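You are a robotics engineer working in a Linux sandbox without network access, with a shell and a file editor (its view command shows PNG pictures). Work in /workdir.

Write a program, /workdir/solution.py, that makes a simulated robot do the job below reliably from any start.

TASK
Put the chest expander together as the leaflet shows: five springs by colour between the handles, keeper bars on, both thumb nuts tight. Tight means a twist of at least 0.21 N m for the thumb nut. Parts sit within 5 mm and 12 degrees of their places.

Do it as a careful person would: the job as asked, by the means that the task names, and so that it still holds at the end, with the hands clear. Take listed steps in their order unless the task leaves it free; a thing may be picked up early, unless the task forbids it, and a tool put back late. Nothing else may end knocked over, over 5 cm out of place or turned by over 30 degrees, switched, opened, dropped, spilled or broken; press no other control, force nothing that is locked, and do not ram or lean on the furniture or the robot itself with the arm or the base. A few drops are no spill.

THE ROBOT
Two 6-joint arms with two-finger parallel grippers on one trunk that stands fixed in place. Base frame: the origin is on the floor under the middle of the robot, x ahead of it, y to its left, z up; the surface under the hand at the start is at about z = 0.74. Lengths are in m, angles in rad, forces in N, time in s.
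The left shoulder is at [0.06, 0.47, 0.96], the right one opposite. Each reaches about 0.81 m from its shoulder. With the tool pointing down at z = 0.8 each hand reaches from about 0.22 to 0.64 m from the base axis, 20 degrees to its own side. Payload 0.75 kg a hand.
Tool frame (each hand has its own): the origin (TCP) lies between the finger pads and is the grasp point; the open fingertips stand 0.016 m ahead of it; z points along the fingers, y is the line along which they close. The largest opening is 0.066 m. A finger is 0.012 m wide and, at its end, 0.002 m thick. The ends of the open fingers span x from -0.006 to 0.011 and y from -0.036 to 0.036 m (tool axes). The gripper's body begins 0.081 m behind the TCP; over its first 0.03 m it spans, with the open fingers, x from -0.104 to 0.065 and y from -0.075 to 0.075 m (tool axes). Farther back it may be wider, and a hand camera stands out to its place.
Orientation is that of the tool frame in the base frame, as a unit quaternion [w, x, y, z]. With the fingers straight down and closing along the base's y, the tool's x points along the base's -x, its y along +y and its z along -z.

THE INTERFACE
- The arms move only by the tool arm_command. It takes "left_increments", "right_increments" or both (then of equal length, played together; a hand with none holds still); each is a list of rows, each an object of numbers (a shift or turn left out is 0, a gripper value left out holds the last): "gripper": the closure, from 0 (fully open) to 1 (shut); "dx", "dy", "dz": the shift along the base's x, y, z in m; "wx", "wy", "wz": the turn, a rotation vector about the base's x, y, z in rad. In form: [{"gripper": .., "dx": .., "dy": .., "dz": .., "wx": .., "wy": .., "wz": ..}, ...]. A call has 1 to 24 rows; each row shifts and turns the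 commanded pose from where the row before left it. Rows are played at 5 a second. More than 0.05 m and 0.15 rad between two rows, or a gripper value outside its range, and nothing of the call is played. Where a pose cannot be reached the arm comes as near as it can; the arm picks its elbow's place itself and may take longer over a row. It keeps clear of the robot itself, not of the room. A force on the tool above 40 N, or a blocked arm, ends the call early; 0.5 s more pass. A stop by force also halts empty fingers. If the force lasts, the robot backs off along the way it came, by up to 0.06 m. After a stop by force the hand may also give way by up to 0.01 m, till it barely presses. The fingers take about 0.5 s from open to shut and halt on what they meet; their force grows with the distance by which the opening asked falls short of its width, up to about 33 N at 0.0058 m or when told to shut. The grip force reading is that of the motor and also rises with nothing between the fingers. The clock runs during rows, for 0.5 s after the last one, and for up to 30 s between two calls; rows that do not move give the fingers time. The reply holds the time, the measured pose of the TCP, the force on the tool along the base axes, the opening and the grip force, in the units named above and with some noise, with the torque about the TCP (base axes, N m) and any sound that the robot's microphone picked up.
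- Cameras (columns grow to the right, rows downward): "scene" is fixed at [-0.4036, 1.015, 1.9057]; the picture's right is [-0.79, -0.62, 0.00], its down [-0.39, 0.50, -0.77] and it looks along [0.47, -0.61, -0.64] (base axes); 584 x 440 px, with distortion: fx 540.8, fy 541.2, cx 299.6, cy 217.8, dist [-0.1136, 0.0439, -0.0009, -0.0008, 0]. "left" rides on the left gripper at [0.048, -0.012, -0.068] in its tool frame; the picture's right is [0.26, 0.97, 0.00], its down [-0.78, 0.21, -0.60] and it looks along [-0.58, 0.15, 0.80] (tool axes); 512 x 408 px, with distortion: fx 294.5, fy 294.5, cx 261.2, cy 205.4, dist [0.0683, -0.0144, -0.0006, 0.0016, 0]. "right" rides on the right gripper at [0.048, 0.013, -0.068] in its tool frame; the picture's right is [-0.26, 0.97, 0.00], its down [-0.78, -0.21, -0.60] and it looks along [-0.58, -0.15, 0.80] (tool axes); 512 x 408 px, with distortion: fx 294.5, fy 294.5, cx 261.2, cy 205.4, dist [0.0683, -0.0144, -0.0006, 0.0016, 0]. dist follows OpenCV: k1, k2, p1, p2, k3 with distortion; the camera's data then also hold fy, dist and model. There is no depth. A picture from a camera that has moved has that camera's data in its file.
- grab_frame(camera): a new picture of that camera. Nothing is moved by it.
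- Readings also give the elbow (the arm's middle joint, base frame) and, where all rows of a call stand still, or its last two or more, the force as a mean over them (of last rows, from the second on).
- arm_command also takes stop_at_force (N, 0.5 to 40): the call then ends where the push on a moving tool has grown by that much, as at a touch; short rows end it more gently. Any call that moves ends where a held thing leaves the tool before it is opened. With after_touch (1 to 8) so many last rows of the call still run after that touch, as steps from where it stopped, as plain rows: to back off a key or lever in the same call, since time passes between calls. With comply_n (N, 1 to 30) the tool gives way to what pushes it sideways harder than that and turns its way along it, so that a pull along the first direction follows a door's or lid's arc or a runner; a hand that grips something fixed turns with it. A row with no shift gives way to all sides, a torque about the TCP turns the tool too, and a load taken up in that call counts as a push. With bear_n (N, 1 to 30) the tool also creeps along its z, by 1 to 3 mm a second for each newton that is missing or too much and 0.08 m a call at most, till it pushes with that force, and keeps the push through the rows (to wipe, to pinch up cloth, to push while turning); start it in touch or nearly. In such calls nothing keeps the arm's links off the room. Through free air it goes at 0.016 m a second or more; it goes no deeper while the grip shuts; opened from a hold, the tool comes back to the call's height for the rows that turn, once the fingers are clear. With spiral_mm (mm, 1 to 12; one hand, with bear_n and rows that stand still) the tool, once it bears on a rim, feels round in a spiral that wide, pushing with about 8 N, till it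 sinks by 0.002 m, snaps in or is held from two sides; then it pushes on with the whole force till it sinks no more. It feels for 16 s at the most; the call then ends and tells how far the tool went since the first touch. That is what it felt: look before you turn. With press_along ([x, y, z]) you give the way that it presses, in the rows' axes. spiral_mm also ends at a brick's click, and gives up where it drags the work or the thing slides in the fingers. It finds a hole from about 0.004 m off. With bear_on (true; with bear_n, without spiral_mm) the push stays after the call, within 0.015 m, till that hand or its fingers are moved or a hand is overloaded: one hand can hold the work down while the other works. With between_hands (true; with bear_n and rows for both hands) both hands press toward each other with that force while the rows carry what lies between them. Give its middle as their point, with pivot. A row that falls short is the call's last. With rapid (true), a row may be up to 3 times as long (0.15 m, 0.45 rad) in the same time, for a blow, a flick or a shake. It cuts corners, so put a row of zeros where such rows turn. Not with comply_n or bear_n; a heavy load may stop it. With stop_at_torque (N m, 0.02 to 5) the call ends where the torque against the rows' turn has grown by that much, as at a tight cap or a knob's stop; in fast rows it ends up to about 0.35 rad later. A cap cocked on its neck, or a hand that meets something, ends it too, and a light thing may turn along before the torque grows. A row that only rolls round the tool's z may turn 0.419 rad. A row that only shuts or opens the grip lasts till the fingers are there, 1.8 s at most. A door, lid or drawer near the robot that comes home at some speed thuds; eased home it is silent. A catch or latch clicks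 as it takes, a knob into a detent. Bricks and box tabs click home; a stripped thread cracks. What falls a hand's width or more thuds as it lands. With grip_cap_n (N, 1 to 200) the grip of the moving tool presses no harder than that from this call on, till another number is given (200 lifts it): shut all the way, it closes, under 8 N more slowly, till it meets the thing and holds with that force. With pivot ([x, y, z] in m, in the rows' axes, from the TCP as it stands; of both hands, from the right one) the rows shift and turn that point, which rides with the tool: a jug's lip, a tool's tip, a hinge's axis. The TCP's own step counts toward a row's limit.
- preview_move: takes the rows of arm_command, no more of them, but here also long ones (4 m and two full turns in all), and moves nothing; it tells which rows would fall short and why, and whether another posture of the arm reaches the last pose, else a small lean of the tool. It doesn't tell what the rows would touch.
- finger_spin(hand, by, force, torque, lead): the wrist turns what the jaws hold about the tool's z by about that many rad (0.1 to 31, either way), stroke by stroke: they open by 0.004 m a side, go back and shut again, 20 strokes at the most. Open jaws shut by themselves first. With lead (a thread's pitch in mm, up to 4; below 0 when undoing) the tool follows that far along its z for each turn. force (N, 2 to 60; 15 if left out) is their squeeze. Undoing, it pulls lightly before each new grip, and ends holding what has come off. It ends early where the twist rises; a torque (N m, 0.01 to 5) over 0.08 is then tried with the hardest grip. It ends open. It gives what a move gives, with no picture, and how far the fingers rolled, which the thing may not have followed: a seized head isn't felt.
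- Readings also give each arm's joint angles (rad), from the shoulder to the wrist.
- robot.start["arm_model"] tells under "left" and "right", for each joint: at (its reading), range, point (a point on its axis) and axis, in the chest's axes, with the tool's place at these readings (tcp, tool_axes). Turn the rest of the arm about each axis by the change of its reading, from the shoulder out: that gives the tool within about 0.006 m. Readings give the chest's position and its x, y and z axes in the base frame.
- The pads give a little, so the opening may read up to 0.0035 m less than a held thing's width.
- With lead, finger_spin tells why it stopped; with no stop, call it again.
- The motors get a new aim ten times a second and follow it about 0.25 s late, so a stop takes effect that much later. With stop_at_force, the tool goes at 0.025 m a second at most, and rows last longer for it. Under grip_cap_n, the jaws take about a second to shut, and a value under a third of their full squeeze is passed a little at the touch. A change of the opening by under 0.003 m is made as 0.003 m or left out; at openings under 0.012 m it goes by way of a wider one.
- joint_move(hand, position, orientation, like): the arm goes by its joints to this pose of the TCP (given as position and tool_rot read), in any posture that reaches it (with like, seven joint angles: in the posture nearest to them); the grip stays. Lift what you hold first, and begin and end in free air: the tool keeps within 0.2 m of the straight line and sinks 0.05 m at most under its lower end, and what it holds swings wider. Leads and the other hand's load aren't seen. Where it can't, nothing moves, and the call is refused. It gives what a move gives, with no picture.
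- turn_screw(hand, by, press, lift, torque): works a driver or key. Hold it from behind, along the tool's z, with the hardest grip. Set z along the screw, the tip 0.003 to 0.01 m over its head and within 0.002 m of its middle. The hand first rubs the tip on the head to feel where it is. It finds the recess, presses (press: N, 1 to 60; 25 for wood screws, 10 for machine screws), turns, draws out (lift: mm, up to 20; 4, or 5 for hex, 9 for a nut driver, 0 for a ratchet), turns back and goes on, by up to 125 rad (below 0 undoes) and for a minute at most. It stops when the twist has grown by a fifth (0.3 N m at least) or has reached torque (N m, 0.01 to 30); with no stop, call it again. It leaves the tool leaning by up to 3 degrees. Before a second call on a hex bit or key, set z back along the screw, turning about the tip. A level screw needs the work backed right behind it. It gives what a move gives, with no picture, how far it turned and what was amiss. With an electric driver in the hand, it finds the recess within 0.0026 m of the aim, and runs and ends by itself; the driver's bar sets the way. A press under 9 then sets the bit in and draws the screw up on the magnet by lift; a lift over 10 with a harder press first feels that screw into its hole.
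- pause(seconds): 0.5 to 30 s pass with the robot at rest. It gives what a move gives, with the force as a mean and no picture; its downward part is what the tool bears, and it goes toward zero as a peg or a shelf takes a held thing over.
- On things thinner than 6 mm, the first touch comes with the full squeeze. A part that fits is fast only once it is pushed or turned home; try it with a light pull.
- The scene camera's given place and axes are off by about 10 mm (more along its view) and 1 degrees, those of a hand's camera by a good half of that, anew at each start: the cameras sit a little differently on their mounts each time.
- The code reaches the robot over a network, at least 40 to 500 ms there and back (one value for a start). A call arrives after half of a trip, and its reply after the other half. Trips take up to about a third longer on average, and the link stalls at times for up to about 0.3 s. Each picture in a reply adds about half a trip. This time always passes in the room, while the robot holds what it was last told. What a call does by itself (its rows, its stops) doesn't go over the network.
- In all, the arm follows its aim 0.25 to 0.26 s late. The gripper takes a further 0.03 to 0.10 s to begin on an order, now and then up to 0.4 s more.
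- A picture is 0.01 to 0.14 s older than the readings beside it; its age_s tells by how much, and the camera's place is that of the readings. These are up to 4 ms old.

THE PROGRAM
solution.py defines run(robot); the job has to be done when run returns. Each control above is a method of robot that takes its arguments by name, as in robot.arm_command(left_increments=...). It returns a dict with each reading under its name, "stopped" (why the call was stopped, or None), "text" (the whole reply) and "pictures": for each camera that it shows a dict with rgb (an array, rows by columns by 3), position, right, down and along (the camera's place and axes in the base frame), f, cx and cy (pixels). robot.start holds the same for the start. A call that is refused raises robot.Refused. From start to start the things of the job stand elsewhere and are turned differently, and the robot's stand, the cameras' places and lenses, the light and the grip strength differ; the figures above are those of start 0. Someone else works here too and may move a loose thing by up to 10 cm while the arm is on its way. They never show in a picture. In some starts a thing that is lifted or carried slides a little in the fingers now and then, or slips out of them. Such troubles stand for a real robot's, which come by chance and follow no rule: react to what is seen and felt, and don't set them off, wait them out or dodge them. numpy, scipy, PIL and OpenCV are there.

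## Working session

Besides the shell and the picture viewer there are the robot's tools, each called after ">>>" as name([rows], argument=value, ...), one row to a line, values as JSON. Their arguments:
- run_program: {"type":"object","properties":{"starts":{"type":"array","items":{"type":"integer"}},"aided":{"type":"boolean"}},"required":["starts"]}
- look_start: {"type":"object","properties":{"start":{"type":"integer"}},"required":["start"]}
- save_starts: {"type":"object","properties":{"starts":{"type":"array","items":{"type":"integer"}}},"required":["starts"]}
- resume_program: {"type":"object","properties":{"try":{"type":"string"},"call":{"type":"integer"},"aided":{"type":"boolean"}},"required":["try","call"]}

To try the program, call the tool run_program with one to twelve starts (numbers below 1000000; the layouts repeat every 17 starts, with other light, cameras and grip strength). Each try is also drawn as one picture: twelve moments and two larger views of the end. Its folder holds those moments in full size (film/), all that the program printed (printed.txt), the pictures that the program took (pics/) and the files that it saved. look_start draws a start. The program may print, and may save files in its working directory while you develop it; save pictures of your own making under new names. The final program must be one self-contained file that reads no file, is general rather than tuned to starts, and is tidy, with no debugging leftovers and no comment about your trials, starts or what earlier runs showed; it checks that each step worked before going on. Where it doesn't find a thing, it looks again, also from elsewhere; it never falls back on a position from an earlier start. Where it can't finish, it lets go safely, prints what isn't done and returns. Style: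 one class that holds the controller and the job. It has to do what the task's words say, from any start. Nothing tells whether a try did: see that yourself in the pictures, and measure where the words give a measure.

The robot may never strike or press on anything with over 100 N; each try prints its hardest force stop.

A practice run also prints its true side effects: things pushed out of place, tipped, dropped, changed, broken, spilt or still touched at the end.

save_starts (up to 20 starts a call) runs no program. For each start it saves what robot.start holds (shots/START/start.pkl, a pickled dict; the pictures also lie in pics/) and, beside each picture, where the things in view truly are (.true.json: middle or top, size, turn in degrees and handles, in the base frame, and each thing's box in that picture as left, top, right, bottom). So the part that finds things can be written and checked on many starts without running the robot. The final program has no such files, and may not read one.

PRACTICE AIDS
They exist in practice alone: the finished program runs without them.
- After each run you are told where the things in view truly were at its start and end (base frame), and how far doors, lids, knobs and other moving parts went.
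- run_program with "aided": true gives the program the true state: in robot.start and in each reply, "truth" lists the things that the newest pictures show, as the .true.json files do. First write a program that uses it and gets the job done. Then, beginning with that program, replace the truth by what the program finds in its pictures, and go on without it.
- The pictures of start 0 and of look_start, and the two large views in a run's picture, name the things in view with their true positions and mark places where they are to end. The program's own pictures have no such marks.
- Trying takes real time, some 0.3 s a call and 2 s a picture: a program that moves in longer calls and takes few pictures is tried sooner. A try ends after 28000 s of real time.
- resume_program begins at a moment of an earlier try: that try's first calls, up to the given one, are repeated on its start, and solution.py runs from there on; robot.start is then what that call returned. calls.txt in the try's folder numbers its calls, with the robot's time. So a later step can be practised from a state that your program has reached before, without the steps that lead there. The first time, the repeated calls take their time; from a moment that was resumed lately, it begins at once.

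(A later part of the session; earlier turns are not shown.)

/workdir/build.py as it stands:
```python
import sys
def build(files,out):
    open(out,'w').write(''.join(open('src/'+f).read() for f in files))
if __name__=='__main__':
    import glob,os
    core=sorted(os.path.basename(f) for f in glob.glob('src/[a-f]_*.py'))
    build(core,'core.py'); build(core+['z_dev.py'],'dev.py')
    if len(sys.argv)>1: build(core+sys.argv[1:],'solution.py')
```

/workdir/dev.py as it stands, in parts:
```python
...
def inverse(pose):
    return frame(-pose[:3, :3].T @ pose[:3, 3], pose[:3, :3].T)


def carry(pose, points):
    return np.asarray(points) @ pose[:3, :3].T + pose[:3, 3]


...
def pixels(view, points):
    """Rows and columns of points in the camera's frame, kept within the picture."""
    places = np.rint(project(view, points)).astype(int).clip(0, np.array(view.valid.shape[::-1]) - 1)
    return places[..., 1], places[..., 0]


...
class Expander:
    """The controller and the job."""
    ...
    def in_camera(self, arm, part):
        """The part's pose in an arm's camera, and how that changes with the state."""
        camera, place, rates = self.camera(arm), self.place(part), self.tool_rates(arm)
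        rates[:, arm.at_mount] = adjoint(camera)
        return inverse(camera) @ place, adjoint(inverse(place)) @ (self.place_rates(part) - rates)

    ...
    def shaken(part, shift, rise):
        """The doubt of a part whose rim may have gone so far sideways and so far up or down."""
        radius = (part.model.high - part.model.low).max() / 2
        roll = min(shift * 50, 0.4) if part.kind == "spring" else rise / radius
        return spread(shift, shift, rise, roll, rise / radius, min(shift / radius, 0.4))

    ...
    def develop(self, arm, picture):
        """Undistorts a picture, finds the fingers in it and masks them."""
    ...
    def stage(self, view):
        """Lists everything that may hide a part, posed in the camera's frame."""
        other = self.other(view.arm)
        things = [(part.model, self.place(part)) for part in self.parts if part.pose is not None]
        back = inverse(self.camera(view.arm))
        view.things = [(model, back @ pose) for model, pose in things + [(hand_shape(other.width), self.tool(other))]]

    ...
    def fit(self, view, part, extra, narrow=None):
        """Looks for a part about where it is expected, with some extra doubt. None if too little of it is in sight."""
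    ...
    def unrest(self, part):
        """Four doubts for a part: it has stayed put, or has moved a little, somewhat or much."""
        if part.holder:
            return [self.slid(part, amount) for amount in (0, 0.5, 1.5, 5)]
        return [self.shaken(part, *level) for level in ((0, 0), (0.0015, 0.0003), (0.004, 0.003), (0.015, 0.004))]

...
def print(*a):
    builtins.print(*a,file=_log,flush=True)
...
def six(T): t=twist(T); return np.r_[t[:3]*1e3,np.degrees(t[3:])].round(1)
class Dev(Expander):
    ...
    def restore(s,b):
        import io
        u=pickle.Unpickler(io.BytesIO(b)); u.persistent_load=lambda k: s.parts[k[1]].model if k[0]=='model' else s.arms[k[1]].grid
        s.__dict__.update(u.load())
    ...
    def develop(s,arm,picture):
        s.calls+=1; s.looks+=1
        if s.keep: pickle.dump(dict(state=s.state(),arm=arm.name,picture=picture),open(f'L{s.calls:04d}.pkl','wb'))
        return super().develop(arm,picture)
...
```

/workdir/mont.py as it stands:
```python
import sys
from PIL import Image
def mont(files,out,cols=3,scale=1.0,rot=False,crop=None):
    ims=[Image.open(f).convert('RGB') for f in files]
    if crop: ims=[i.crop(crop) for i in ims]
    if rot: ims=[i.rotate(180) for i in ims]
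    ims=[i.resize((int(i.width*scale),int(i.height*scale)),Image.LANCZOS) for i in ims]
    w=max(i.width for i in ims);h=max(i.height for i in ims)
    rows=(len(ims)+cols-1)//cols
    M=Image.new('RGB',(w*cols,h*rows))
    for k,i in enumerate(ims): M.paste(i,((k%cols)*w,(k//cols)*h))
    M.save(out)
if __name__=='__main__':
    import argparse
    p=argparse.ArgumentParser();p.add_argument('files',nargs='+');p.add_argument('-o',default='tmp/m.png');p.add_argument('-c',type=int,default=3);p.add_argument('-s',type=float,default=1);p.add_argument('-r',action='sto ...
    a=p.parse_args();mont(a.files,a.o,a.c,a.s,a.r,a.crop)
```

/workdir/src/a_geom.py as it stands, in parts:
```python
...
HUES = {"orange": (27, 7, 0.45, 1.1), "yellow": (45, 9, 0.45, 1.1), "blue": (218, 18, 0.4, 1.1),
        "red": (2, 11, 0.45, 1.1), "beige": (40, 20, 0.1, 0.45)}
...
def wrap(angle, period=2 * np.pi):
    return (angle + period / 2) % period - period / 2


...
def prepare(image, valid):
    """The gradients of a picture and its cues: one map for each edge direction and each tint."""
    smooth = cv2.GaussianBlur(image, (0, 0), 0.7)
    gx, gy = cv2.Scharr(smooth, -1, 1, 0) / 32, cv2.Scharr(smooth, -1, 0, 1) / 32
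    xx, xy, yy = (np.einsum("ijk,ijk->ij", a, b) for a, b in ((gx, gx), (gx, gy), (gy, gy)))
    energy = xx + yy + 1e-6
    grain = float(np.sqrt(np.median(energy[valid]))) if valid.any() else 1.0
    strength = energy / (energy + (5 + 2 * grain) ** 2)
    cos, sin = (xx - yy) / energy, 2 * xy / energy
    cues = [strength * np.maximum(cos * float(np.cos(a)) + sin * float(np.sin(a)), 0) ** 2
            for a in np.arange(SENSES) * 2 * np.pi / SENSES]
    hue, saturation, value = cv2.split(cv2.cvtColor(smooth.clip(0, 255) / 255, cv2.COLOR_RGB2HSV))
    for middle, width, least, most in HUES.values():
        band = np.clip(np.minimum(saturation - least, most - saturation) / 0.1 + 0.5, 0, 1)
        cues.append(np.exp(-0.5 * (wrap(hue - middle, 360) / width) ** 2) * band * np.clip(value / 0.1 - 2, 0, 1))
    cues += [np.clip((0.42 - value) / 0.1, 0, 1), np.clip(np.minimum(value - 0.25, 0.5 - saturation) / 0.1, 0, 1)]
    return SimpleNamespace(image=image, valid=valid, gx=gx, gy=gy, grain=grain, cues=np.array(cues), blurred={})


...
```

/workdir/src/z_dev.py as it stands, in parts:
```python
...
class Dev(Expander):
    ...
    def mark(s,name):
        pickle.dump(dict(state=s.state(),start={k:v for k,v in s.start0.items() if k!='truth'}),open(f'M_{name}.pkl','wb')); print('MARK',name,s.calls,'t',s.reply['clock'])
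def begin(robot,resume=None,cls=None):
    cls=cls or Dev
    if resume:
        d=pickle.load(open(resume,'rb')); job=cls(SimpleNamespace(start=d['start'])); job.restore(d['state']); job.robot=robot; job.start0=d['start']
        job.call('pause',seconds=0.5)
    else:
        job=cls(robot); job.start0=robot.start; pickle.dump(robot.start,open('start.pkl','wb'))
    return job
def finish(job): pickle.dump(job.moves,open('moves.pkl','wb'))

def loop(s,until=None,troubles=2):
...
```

View /workdir/tmp/a.png

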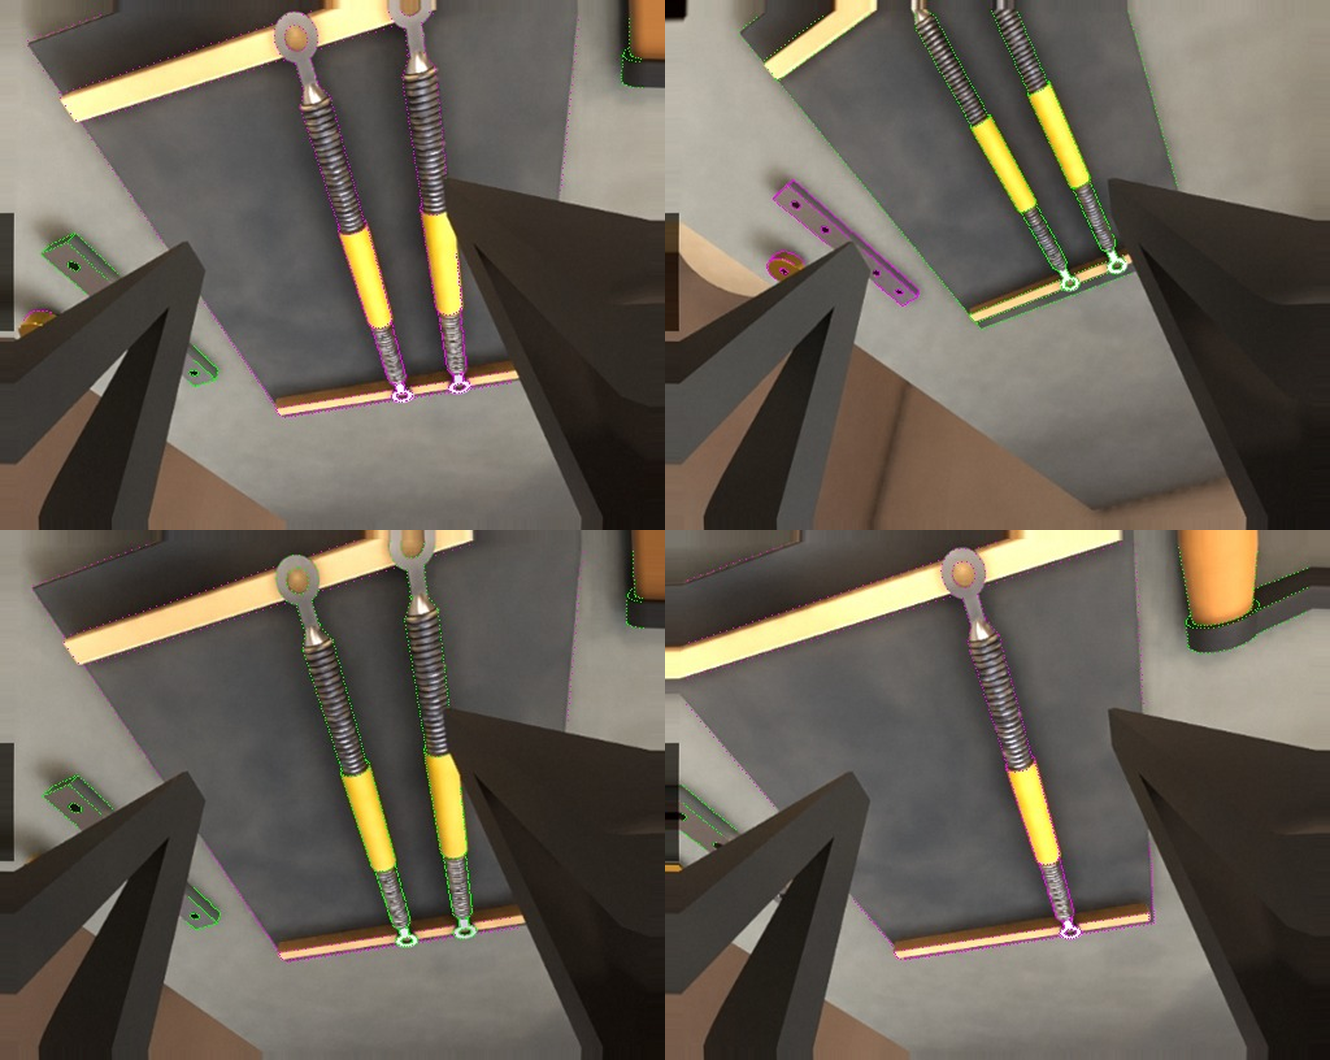

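```bash
cd /workdir; cat >> src/z_dev.py <<'E'
def load(run,n,cls=None):
    d=pickle.load(open(f'{run}/L{n:04d}.pkl','rb')); s=(cls or Dev)(SimpleNamespace(start=pickle.load(open(run+'/start.pkl','rb')))); s.restore(d['state']); s.keep=False
    arm=s.left if d['arm']=='left' else s.right
    return s,Expander.develop(s,arm,d['picture'])
E
python3 build.py; cat > tmp/q.py <<'E'
from dev import *
for n,k in ((381,0),(387,0),(427,4)):
    s,v=load('runs/013_start0',n); p=s.springs[k]; s.stage(v)
    f=s.fit(v,p,s.unrest(p)[1]); print(n,f.support,f.tint,f.share)
    px=v.image[pixels(v,carry(f.pose,p.model.spots))]; print(px[::3].round(), cv2.cvtColor(px[None].clip(0,255)/255,cv2.COLOR_RGB2HSV)[0,::3].round(2))
E
PYTHONPATH=. python3 tmp/q.py
```

```text
Traceback (most recent call last):
  File "/workdir/tmp/q.py", line 1, in <module>
    from dev import *
  File "/workdir/dev.py", line 11, in <module>
    import cv2
ModuleNotFoundError: No module named 'cv2'
```

```bash
cd /workdir; echo $PYTHONPATH; PYTHONPATH=.:$PYTHONPATH python3 tmp/q.py
```

```text
381 0.9090612344551751 0.32897633 0.9672131147540983
[[255. 254. 102.]
 [255. 255. 106.]
 [255. 255. 110.]
 [255. 254. 103.]] [[59.65  0.6   1.  ]
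 [60.    0.58  1.  ]
 [60.    0.57  1.  ]
 [59.61  0.6   1.  ]]
387 0.9004592107803602 0.8620944 0.9648711943793911
[[255. 229.  96.]
 [255. 227.  90.]
 [255. 231.  95.]
 [255. 223.  81.]] [[50.35  0.62  1.  ]
 [49.85  0.65  1.  ]
 [51.04  0.63  1.  ]
 [48.97  0.68  1.  ]]
427 0.8733853846298938 0.3243471 0.9672131147540983
[[255. 255. 107.]
 [255. 255. 103.]
 [255. 255. 112.]
 [255. 255. 117.]] [[60.    0.58  1.  ]
 [60.    0.59  1.  ]
 [60.    0.56  1.  ]
 [60.    0.54  1.  ]]
```

```bash
cd /workdir; cat > ed.py <<'E'
def sub(f,a,b):
    s=open('/workdir/src/'+f).read(); assert s.count(a)==1,(f,a,s.count(a)); open('/workdir/src/'+f,'w').write(s.replace(a,b))
E
python3 - <<'E'
from ed import sub
sub('a_geom.py','''    for middle, width, least, most in HUES.values():
        band = np.clip(np.minimum(saturation - least, most - saturation) / 0.1 + 0.5, 0, 1)
        cues.append(np.exp(-0.5 * (wrap(hue - middle, 360) / width) ** 2) * band * np.clip(value / 0.1 - 2, 0, 1))
''','''    glare = np.clip((value - 0.95) / 0.04, 0, 1)                            # overexposure shifts and pales a colour
    for middle, width, least, most in HUES.values():
        band = np.clip(np.minimum(saturation - least + 0.1 * glare, most - saturation) / 0.1 + 0.5, 0, 1)
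        off = wrap(hue - middle, 360) / (width + 8 * glare)
        cues.append(np.exp(-0.5 * off ** 2) * band * np.clip(value / 0.1 - 2, 0, 1))
''')
E
cat > src/x5.py <<'E'
def run(robot):
    s=begin(robot,'/workdir/runs/013_start0/M_424.pkl'); s.keep=True
    pickle.dump(s.start0,open('start.pkl','wb'))
    try:
        loop(s,troubles=0); s.mark('end')
    except Exception: traceback.print_exc()
    finish(s)
E
python3 build.py z_dev.py x5.py; python3 tmp/q.py | grep '^[0-9]'; sed -n 420,428p runs/013_start0/calls.txt | cut -c1-150
```

```text
381 0.9090612312491392 0.716912 0.9672131147540983
387 0.9052145232743818 0.95890504 0.9648711943793911
427 0.8733872848332928 0.71351534 0.9672131147540983
420 724.8 s arm_command
421 726.2 s arm_command
422 727.6 s arm_command
423 729.1 s pause
424 729.7 s grab_frame
425 735.6 s arm_command
426 737.1 s pause
427 737.6 s grab_frame
```

>>> resume_program(try="013_start0", call=424)

```text
start 0: the program ran to its end; ended at 1006 s after 169 calls; force stops 0; side effects: none; picture: runs/014_start0/film.png
truly, at the start (base frame, m): expander handle middle [0.5, 0.074, 0.756], turned -95.0 degrees; expander handle middle [0.44, 0.247, 0.764], turned 82.0 degrees; yellow expander spring middle [0.476, -0.382, 0.759], turned -8.0 degrees; blue expander spring middle [0.482, -0.341, 0.759], turned -8.0 degrees; red expander spring middle [0.458, -0.507, 0.759], turned -8.0 degrees; blue expander spring middle [0.464, -0.465, 0.759], turned -8.0 degrees; yellow expander spring middle [0.47, -0.424, 0.759], turned -8.0 degrees; keeper bar middle [0.548, 0.274, 0.752], turned -4.0 degrees; keeper bar middle [0.603, 0.271, 0.752], turned -4.0 degrees; thumb nut middle [0.394, 0.358, 0.755], turned -94.0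 degrees; thumb nut middle [0.475, 0.368, 0.755], turned -136.0 degrees; expander parts board middle [0.488, 0.279, 0.744], turned -94.0 degrees; expander spring board middle [0.47, -0.424, 0.749], turned -98.0 degrees
truly, at the end (base frame, m): expander handle middle [0.361, 0.092, 0.756], turned -92.0 degrees; expander handle middle [0.351, -0.235, 0.756], turned 89.0 degrees; yellow expander spring middle [0.411, -0.073, 0.751], turned 88.0 degrees; blue expander spring middle [0.384, -0.072, 0.751], turned 88.0 degrees; red expander spring middle [0.355, -0.072, 0.751], turned 88.0 degrees; blue expander spring middle [0.327, -0.071, 0.751], turned 89.0 degrees; yellow expander spring middle [0.3, -0.07, 0.751], turned 88.0 degrees; keeper bar middle [0.353, -0.191, 0.757], turned -91.0 degrees; keeper bar middle [0.359, 0.049, 0.757], turned 87.0 degrees; thumb nut middle [0.437, -0.639, 0.747], turned 140.0 degrees; thumb nut middle [0.475, 0.368, 0.755], turned -136.0 degrees; expander parts board middle [0.488, 0.279, 0.744], turned -94.0 degrees; expander spring board middle [0.47, -0.424, 0.749], turned -98.0 degrees; expander leaflet middle [0.772, -0.053, 0.873], turned -90.0 degrees
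```

```bash
cd /workdir; cat runs/014_start0/printed.txt; cat runs/014_start0/log.txt | cut -c1-190
```

```text
STEP spring 5 (yellow spring) t 732 wall 508
MARK 425 425 t 731.8
   L428 r ok ha95/0 *ye91/0 ke97/0
   L431 r ok ha89/0 *ye91/0
436 gripped yellow spring 12.8 [-0.3  0.3  0.7  0.3 -0.2  0.2]
   L443 r ok *ha75/0 bl93/0 *ye83/0
443 held yellow spring 12.8 [ 0.5  0.8 -1.1  1.5  1.6 -0.9]
   L445 l ok *ha92/0 re78/0 bl86/0 bl80/0 ye85/0 *ye71/0
445 over yellow spring [-1.9 -1.7 27.2  0.3 -1.7 34.6] [ 0.5  0.7 -1.4  1.7  1.9 -0.5]
   L456 r ok *ha83/0 re78/1 bl94/0 *ye88/0
456 held yellow spring 12.8 [ 0.5  0.7 -1.4  1.4  1.8 -0.6]
   L458 l ok *ha92/0 re80/0 bl87/0 bl84/0 ye84/0 *ye84/1
458 hover yellow spring [ 0.6 -0.1 16.9 -1.  -0.  11.8] [ 0.7  0.3 -2.4  0.7  1.2 -0.4]
469 lowered yellow spring [1.6 0.4 8.  1.2 0.5 4.6] [1.9, 0.7, 2.9]
470 lowered yellow spring [-0.5  0.   4.2  0.2  0.   1.4] [-6.6, -3.9, 3.4]
   L472 r ok *ha85/0 bl95/0 *ye87/0
472 held yellow spring 12.8 [ 0.6  0.3 -2.3  0.7  1.1 -0.3]
   L474 l ok *ha92/0 re79/0 bl85/0 bl83/0 ye83/0 *ye88/0
474 down yellow spring [-0.4  0.   0.2 -0.2  0.   1. ] [ 0.4  0.3 -2.   0.7  2.  -0.2]
   L480 r ok *ha84/0 *ha77/1 re74/1 bl89/0 *ye91/0
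480 sits yellow spring [   0.1    0.7    0.6    0.2   -0.7 -179.9] True 1.3
STEP the left keeper bar t 817 wall 579
MARK 480 480 t 816.7
   L483 l ok *ke99/0
   L486 l ok *ke96/0
493 gripped keeper bar 19.2 [-0.5 -0.3  1.5 -0.2  0.4 -0. ]
   L502 l ok *ha99/0 re74/0 *ke97/0
502 held keeper bar 19.2 [ 0.6 -0.2 -0.4 -1.2 -0.6  0.1]
   L504 r ok ha85/0 *ha69/0 re77/0 bl81/0 bl78/0 ye88/0 ye82/0 *ke83/0
504 over keeper bar [-0.   1.9 39.8 -0.   2.  39.9] [ 0.6 -0.2 -0.3 -1.1 -0.6  0.1]
   L510 l ok *ha85/2 re73/0 bl83/0 *ke95/0
510 held keeper bar 19.2 [ 0.6 -0.2 -0.3 -1.2 -0.6  0.1]
   L512 r ok ha86/0 *ha65/1 re78/0 bl82/0 bl84/0 ye86/0 ye81/0 *ke80/0
512 hover keeper bar [ 1.1 -3.9 26.9  1.2 -3.3 27. ] [ 0.6 -0.2 -0.2 -1.3 -0.6  0.1]
   L515 l ok *ha73/2 *ke97/0
515 held keeper bar 19.2 [ 0.6 -0.2 -0.2 -1.3 -0.6  0. ]
   L517 r ok ha86/0 *ha69/1 re81/0 bl81/0 bl84/0 ye88/0 ye81/0 *ke75/0
517 hover keeper bar [ 0.4  0.9 22.6  0.4  1.6 22.7] [ 0.6 -0.2 -0.2 -1.4 -0.6  0. ]
   L520 l ok *ha84/0 re80/0 bl80/0 *ke97/0
520 held keeper bar 19.2 [ 0.6 -0.3 -0.3 -1.4 -0.6  0. ]
   L522 r ok ha87/0 *ha67/1 re77/0 bl83/0 bl84/0 ye87/0 ye83/0 *ke79/0
522 hover keeper bar [ 0.3  0.7 22.3  0.3  0.8 22.3] [ 0.6 -0.3 -0.3 -1.4 -0.6  0. ]
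530 lowered keeper bar [ 0.1 -0.6 13.7  0.1 -0.5 13.8] [-2.7, 4.1, 2.1]
531 lowered keeper bar [ 0.6 -1.5  4.6  0.6 -1.3  4.8] [0.5, -1.2, 3.0]
532 lowered keeper bar [-0.3 -0.2  2.1 -0.3 -0.2  2.1] [-3.6, 4.6, 2.8]
   L534 l ok *ha88/0 *ke92/0
534 held keeper bar 19.2 [ 0.7 -0.2 -0.3 -1.5 -0.8 -0.1]
   L536 r FAIL ha87/0 *ha-- re85/0 bl83/0 bl89/0 ye92/0 ye83/0 *ke79/0
536 down keeper bar [-0.9 -1.4  1.5 -0.9 -1.3  1.5] [ 0.7 -0.3 -0.4 -1.5 -0.7 -0.1]
   L542 l FAIL *ha-- *ha94/2 re81/0 bl84/0 bl80/0 ye78/0 *ke99/0
542 sits keeper bar [ 1.9 -1.6  3.4 -0.2  0.  -0.1] False 5.3
MISSING ['keeper bar']
   L545 l ok be99/0 ha89/1 bl82/0 ye88/0 *ke90/0
STEP the right keeper bar t 923 wall 673
MARK 545 545 t 923.3
   L548 r ok *ke100/2 th93/0
   L551 r ok *ke90/2 th85/0
559 gripped keeper bar 20.0 [-0.2  0.  -0.8 -0.5 -0.2 -0.2]
   L568 r ok *ha97/0 re74/0 bl76/0 bl76/0 *ke95/1
568 held keeper bar 19.2 [ 0.3 -0.8 -0.2 -3.1  1.4  0.3]
   L570 l ok *ha75/0 ha96/1 re75/0 bl84/0 bl73/0 ye81/0 ye78/0 *ke82/0 ke95/0
570 over keeper bar [ 0.5 -0.2 42.5  0.5  0.3 43. ] [ 0.3 -0.8  0.  -3.1  1.1  0.2]
   L576 r ok *ha95/0 bl75/0 *ke97/0
576 held keeper bar 19.2 [ 0.3 -0.9 -0.1 -3.5  1.2  0.3]
   L578 l ok *ha76/0 ha96/0 re82/0 bl83/0 bl73/0 ye78/0 *ke82/0 ke95/0
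578 hover keeper bar [ 0.  -0.3 24.7  0.  -0.2 24.3] [ 0.3 -0.9 -0.1 -3.5  1.2  0.3]
579 lowered keeper bar [-0.5  0.4 12.6 -0.5  0.4 12.2] [-1.8, -2.8, 2.4]
580 lowered keeper bar [0.2 1.2 1.7 0.2 1.  1.2] [0.7, -0.3, 2.7]
   L582 r ok *ha91/1 *ke98/0
582 held keeper bar 19.2 [ 0.1 -0.9  0.  -3.3  1.9  0.4]
   L584 l ok *ha77/0 ha97/0 re83/0 bl78/0 bl89/0 ye89/0 ye85/0 *ke75/0 ke95/0
584 down keeper bar [-1.2  1.3  0.9 -1.2  1.1  1.1] [-0.  -0.8  0.1 -3.1  1.8  0.4]
   L590 r FAIL *ha93/1 *ha-- re77/0 bl75/0 bl79/0 *ke99/0
590 sits keeper bar [ 0.1 -0.7  0.  -0.3  5.   0.1] True 1.5
MISSING ['keeper bar']
   L593 r ok da96/0 ha89/0 re91/0 bl85/0 bl87/0 ye94/0 *ke98/0
MARK end 593 t 1004.6
```

```bash
cd /workdir; r=runs/014_start0; python3 mont.py $r/L0502.jpg $r/L0504.jpg $r/L0510.jpg $r/L0512.jpg $r/L0542.jpg $r/L0590.jpg -c 2 -s 1.3 -o tmp/a.png
```

```text
(no output)
```

View /workdir/tmp/a.png

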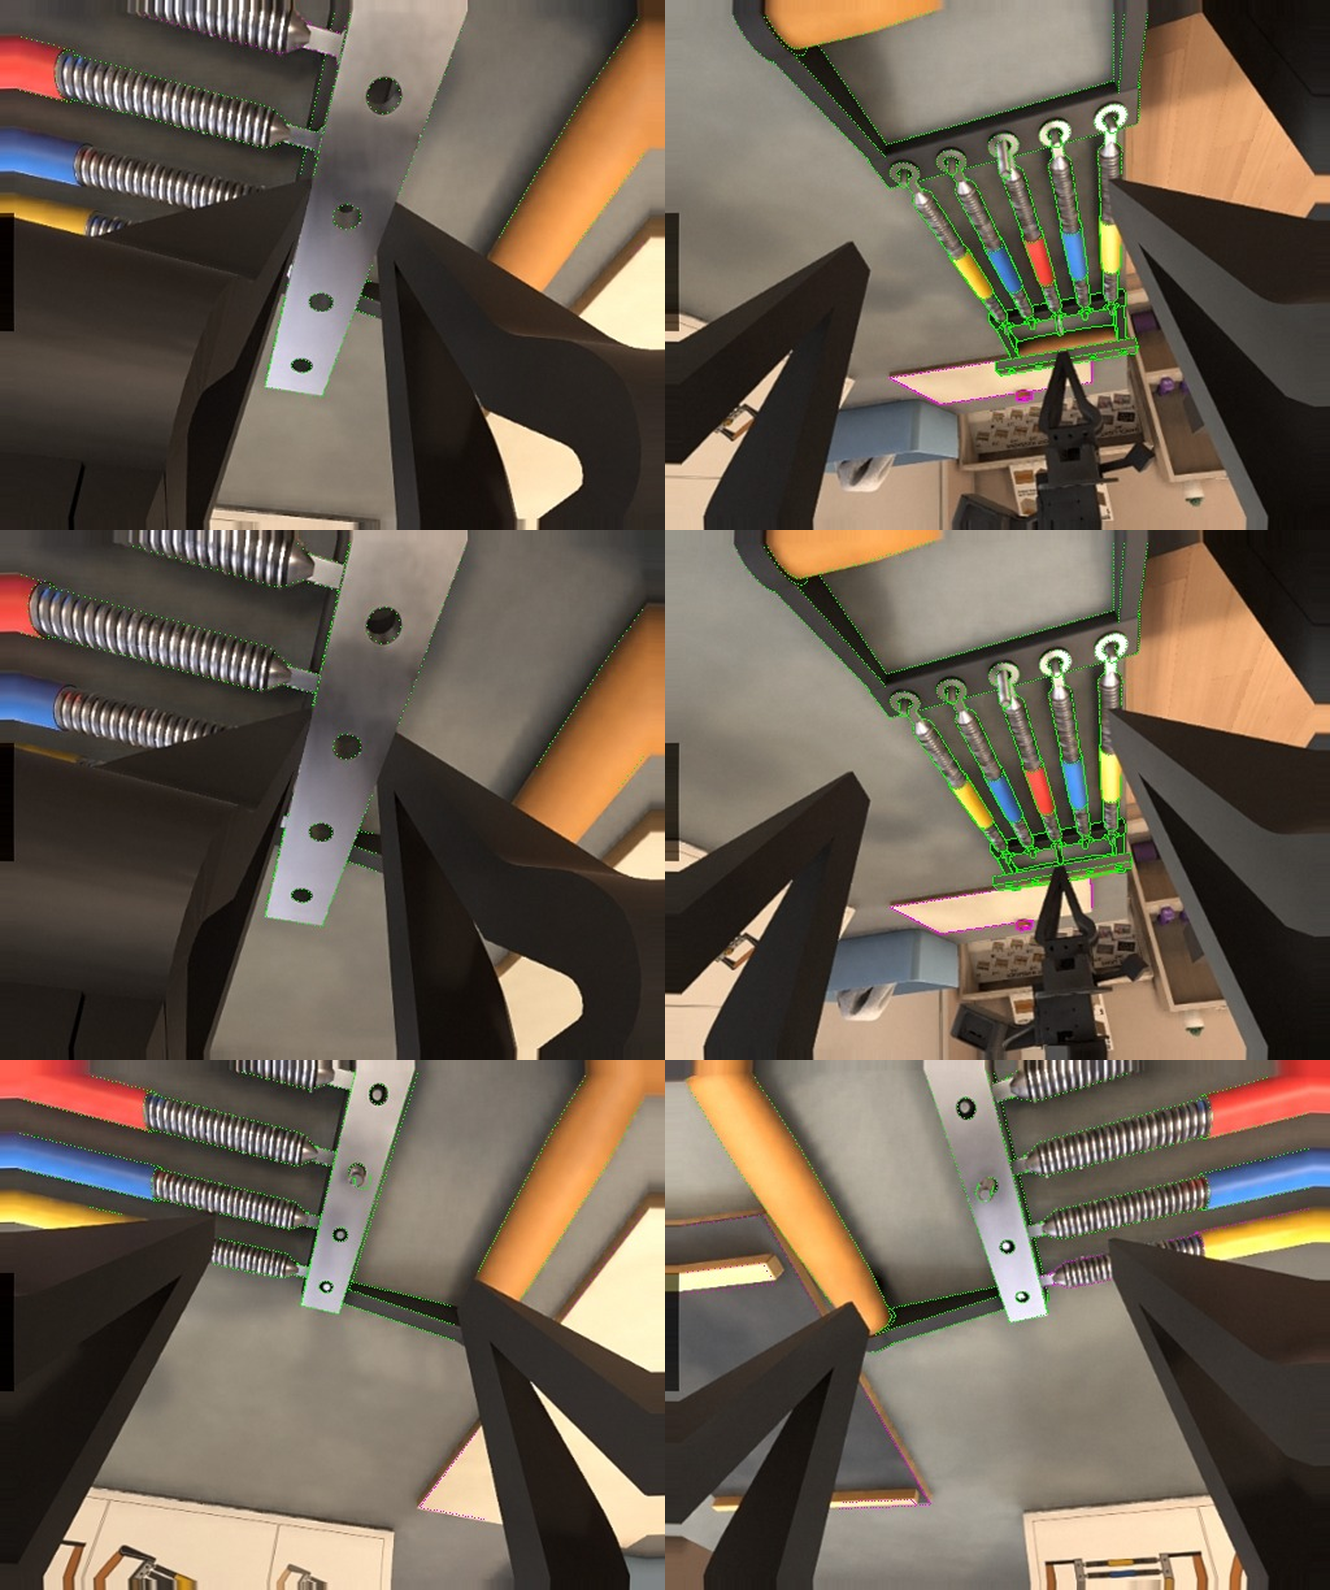

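```bash
cd /workdir; cat > tmp/q.py <<'E'
from dev import *
for n in (502,504,510,512,515,534,542,568,576,582,590):
    s,v=load('runs/014_start0',n); s.stage(v)
    p=s.handles[0 if n<545 else 1]
    e,_=s.in_camera(v.arm,p)
    for lv in (s.shaken(p,0,0),s.shaken(p,0.0015,0.0003),s.shaken(p,0.004,0.003),s.shaken(p,0.004,0.0)):
        f=s.fit(v,p,lv)
        if f: print(n,v.arm.name[0],'%.2f %.2f %.2f'%(f.support,f.tint,f.share),int(f.size),six(inverse(e)@f.pose), np.round(1e3/np.sqrt(np.diag(f.info)[:3]),2))
E
python3 tmp/q.py
```

```text
502 l 0.99 0.99 0.10 418 [ 0.1  0.3 -1.4  0.  -0.   0.5] [0.18 0.26 0.2 ]
502 l 0.99 0.99 0.11 418 [ 0.1  0.4 -1.4  0.   0.   0.5] [0.18 0.26 0.2 ]
502 l 0.64 0.99 0.10 351 [-5.8  1.2 -1.   1.4 -5.1 -0.8] [0.23 0.29 0.24]
502 l 0.95 0.99 0.10 414 [ 1.5 -1.3  0.4 -0.  -0.   0.4] [0.18 0.25 0.19]
504 r 0.66 1.00 0.57 479 [ 1.  -0.2 -1.2 -0.2 -0.2 -0.1] [0.73 0.35 0.36]
504 r 0.67 1.00 0.58 484 [ 1.6 -0.3 -0.8 -0.3 -0.4 -0.1] [0.73 0.35 0.36]
504 r 0.67 1.00 0.59 497 [ 3.1 -0.3 -0.1 -0.4 -0.8  0. ] [0.73 0.34 0.36]
504 r 0.67 1.00 0.57 478 [ 1.5 -0.3 -1.  -0.2 -0.2 -0.1] [0.73 0.35 0.36]
510 l 0.97 0.99 0.08 329 [ 0.1  0.1 -0.3  0.  -0.   0. ] [0.18 0.25 0.19]
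510 l 0.67 0.98 0.07 273 [-2.2  0.3 -0.3 -0.   0.  -0.1] [0.19 0.26 0.21]
510 l 0.86 0.99 0.07 295 [-2.   2.2 -2.3  0.4 -1.  -0.1] [0.19 0.25 0.2 ]
510 l 0.54 0.99 0.07 285 [-2.   1.2 -2.3 -0.1  0.1 -1.7] [0.19 0.26 0.21]
512 r 0.54 0.99 0.49 418 [-0.  -2.6  2.3  0.3 -1.7 -0.3] [0.89 0.38 0.38]
512 r 0.66 0.85 0.53 459 [-0.8 -3.6  2.1 -0.3  0.  -0.7] [0.82 0.37 0.37]
512 r 0.63 0.80 0.56 493 [ 5.5 -4.1  4.7 -0.8  0.2  0.3] [0.75 0.35 0.36]
512 r 0.52 0.99 0.52 449 [ 0.2 -3.5  2.4 -0.  -1.3 -1. ] [0.85 0.37 0.37]
515 l 0.96 0.93 0.08 355 [ 3.8  1.2  2.3  0.  -0.1  0.7] [0.18 0.25 0.19]
515 l 0.66 0.94 0.06 238 [-0.9  2.9  0.8  0.3  0.1  0.7] [0.23 0.28 0.23]
515 l 0.74 0.95 0.07 274 [-1.6  1.9 -0.2  1.6 -2.  -2.2] [0.19 0.25 0.2 ]
515 l 0.67 0.93 0.06 232 [-1.5  4.   0.3  0.1 -0.   1.1] [0.23 0.28 0.23]
534 l 0.88 1.00 0.15 601 [-1.1  0.6  1.1  0.2  0.6 -0.1] [0.16 0.23 0.2 ]
534 l 0.88 1.00 0.15 609 [-1.3  0.9  0.6  0.2  1.  -0.1] [0.16 0.24 0.2 ]
534 l 0.91 1.00 0.08 326 [-1.7  3.  -3.4  0.   5.8 -0.6] [0.17 0.21 0.19]
534 l 0.89 1.00 0.15 603 [-1.1  0.7  1.1  0.1  0.6 -0.1] [0.16 0.23 0.2 ]
542 l 0.78 0.99 0.36 976 [-0.2 -0.9  1.  -0.1  0.4 -0.1] [0.2  0.22 0.23]
542 l 0.94 0.99 0.34 946 [-0.1 -0.7 -0.3 -0.3  1.8  0. ] [0.2  0.22 0.23]
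542 l 0.96 0.99 0.29 807 [ 2.3 -2.5  2.  -0.5  3.1  0.4] [0.2  0.21 0.23]
542 l 0.82 0.99 0.34 949 [-0.2 -1.1  0.9 -0.1  0.7 -0.1] [0.2  0.22 0.23]
568 r 0.96 0.78 0.13 504 [-0.4  0.6 -0.6  0.1  0.  -0.3] [0.18 0.26 0.19]
568 r 0.97 0.78 0.13 489 [-0.4  0.8 -0.5  0.   0.1 -0.2] [0.18 0.27 0.19]
568 r 0.97 0.78 0.13 507 [-0.4  0.3 -1.7 -0.1  1.  -0.2] [0.18 0.21 0.19]
568 r 0.97 0.78 0.13 489 [-0.4  0.8 -0.5  0.   0.1 -0.3] [0.18 0.27 0.19]
576 r 0.95 0.91 0.11 459 [-0.  -0.3 -0.2 -0.1 -0.  -0.1] [0.18 0.25 0.19]
576 r 0.95 0.91 0.11 462 [-0.  -0.4 -0.3 -0.1 -0.  -0.1] [0.18 0.25 0.19]
576 r 0.96 0.91 0.12 465 [-0.2 -1.1 -2.  -0.3  1.2 -0. ] [0.18 0.25 0.19]
576 r 0.96 0.91 0.11 455 [-0.1 -0.6 -0.3  0.   0.  -0.2] [0.18 0.25 0.19]
582 r 0.87 0.97 0.10 398 [-0.1 -1.2 -0.3 -0.2 -0.1  0.1] [0.18 0.23 0.19]
582 r 0.92 0.97 0.10 406 [-0.3 -2.  -0.8 -0.   0.2 -0.1] [0.17 0.21 0.19]
582 r 0.94 1.00 0.10 436 [-3.3 -0.5 -0.1 -1.5 -2.3  0.8] [0.18 0.24 0.19]
582 r 0.93 0.97 0.10 406 [-0.3 -1.9 -0.7  0.   0.1 -0.1] [0.17 0.21 0.19]
590 r 0.91 0.89 0.41 1112 [-0.5  1.  -0.6  0.1 -0.1 -0.1] [0.2  0.21 0.21]
590 r 0.93 0.88 0.41 1114 [-0.5  1.6 -0.1 -0.4 -0.7  0.3] [0.2  0.21 0.22]
590 r 0.89 0.88 0.42 1157 [-0.6  1.6 -0.2 -0.4 -0.7  0.3] [0.2  0.21 0.22]
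590 r 0.93 0.89 0.41 1112 [-0.5  1.4 -0.4 -0.2 -0.4  0.1] [0.2  0.21 0.22]
```

```bash
cd /workdir; wc -l runs/014_start0/calls.txt; head -3 runs/014_start0/calls.txt; tail -3 runs/014_start0/calls.txt; ls runs/014_start0/M_*; python3 - <<'E'
from dev import *
d=pickle.load(open('runs/014_start0/M_end.pkl','rb')); s=Dev(SimpleNamespace(start=d['start'])); s.restore(d['state'])
for p in s.parts: print(p.name,six(p.pose))
print(s.left.limits)
E
```

```text
593 runs/014_start0/calls.txt
1 1.3 s arm_command
2 4.9 s arm_command
3 6.1 s arm_command
591 1003.1 s arm_command
592 1004.6 s pause
593 1005.2 s grab_frame
runs/014_start0/M_425.pkl
runs/014_start0/M_480.pkl
runs/014_start0/M_545.pkl
runs/014_start0/M_end.pkl
beige board [486.6 286.3 739.8   0.1   0.  176.4]
dark board [ 473.9 -416.8  740.1    0.1    0.1  172.4]
handle [ 354.5 -185.9  740.1    0.8   -0.8   89.1]
handle [360.2  54.7 739.9  -0.    0.2 -92. ]
red spring [356.5 -66.2 751.5   0.7  -0.6 -91.5]
blue spring [328.4 -65.  751.7   0.2  -0.3 -91. ]
blue spring [385.8 -65.6 751.5   0.5  -0.6 -91.4]
yellow spring [301.1 -64.7 751.7  -0.1   0.2 -91.7]
yellow spring [413.  -66.4 751.5   0.8  -0.9 -91.3]
keeper bar [ 355.2 -185.8  752.3   -4.7    4.1   89.2]
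keeper bar [359.8  55.3 753.6  -0.9  -0.7 -92.6]
thumb nut [ 441.6 -632.   740.2    0.     0.1 -122.3]
thumb nut [471.6 375.3 748.7   0.5   0.9  -2.5]
[[-3.05433  3.05433]
 [-1.81514  1.22173]
 [ 0.03491  3.10669]
 [-3.05433  3.05433]
 [-1.8326   2.19911]
 [-3.05433  3.05433]]
```

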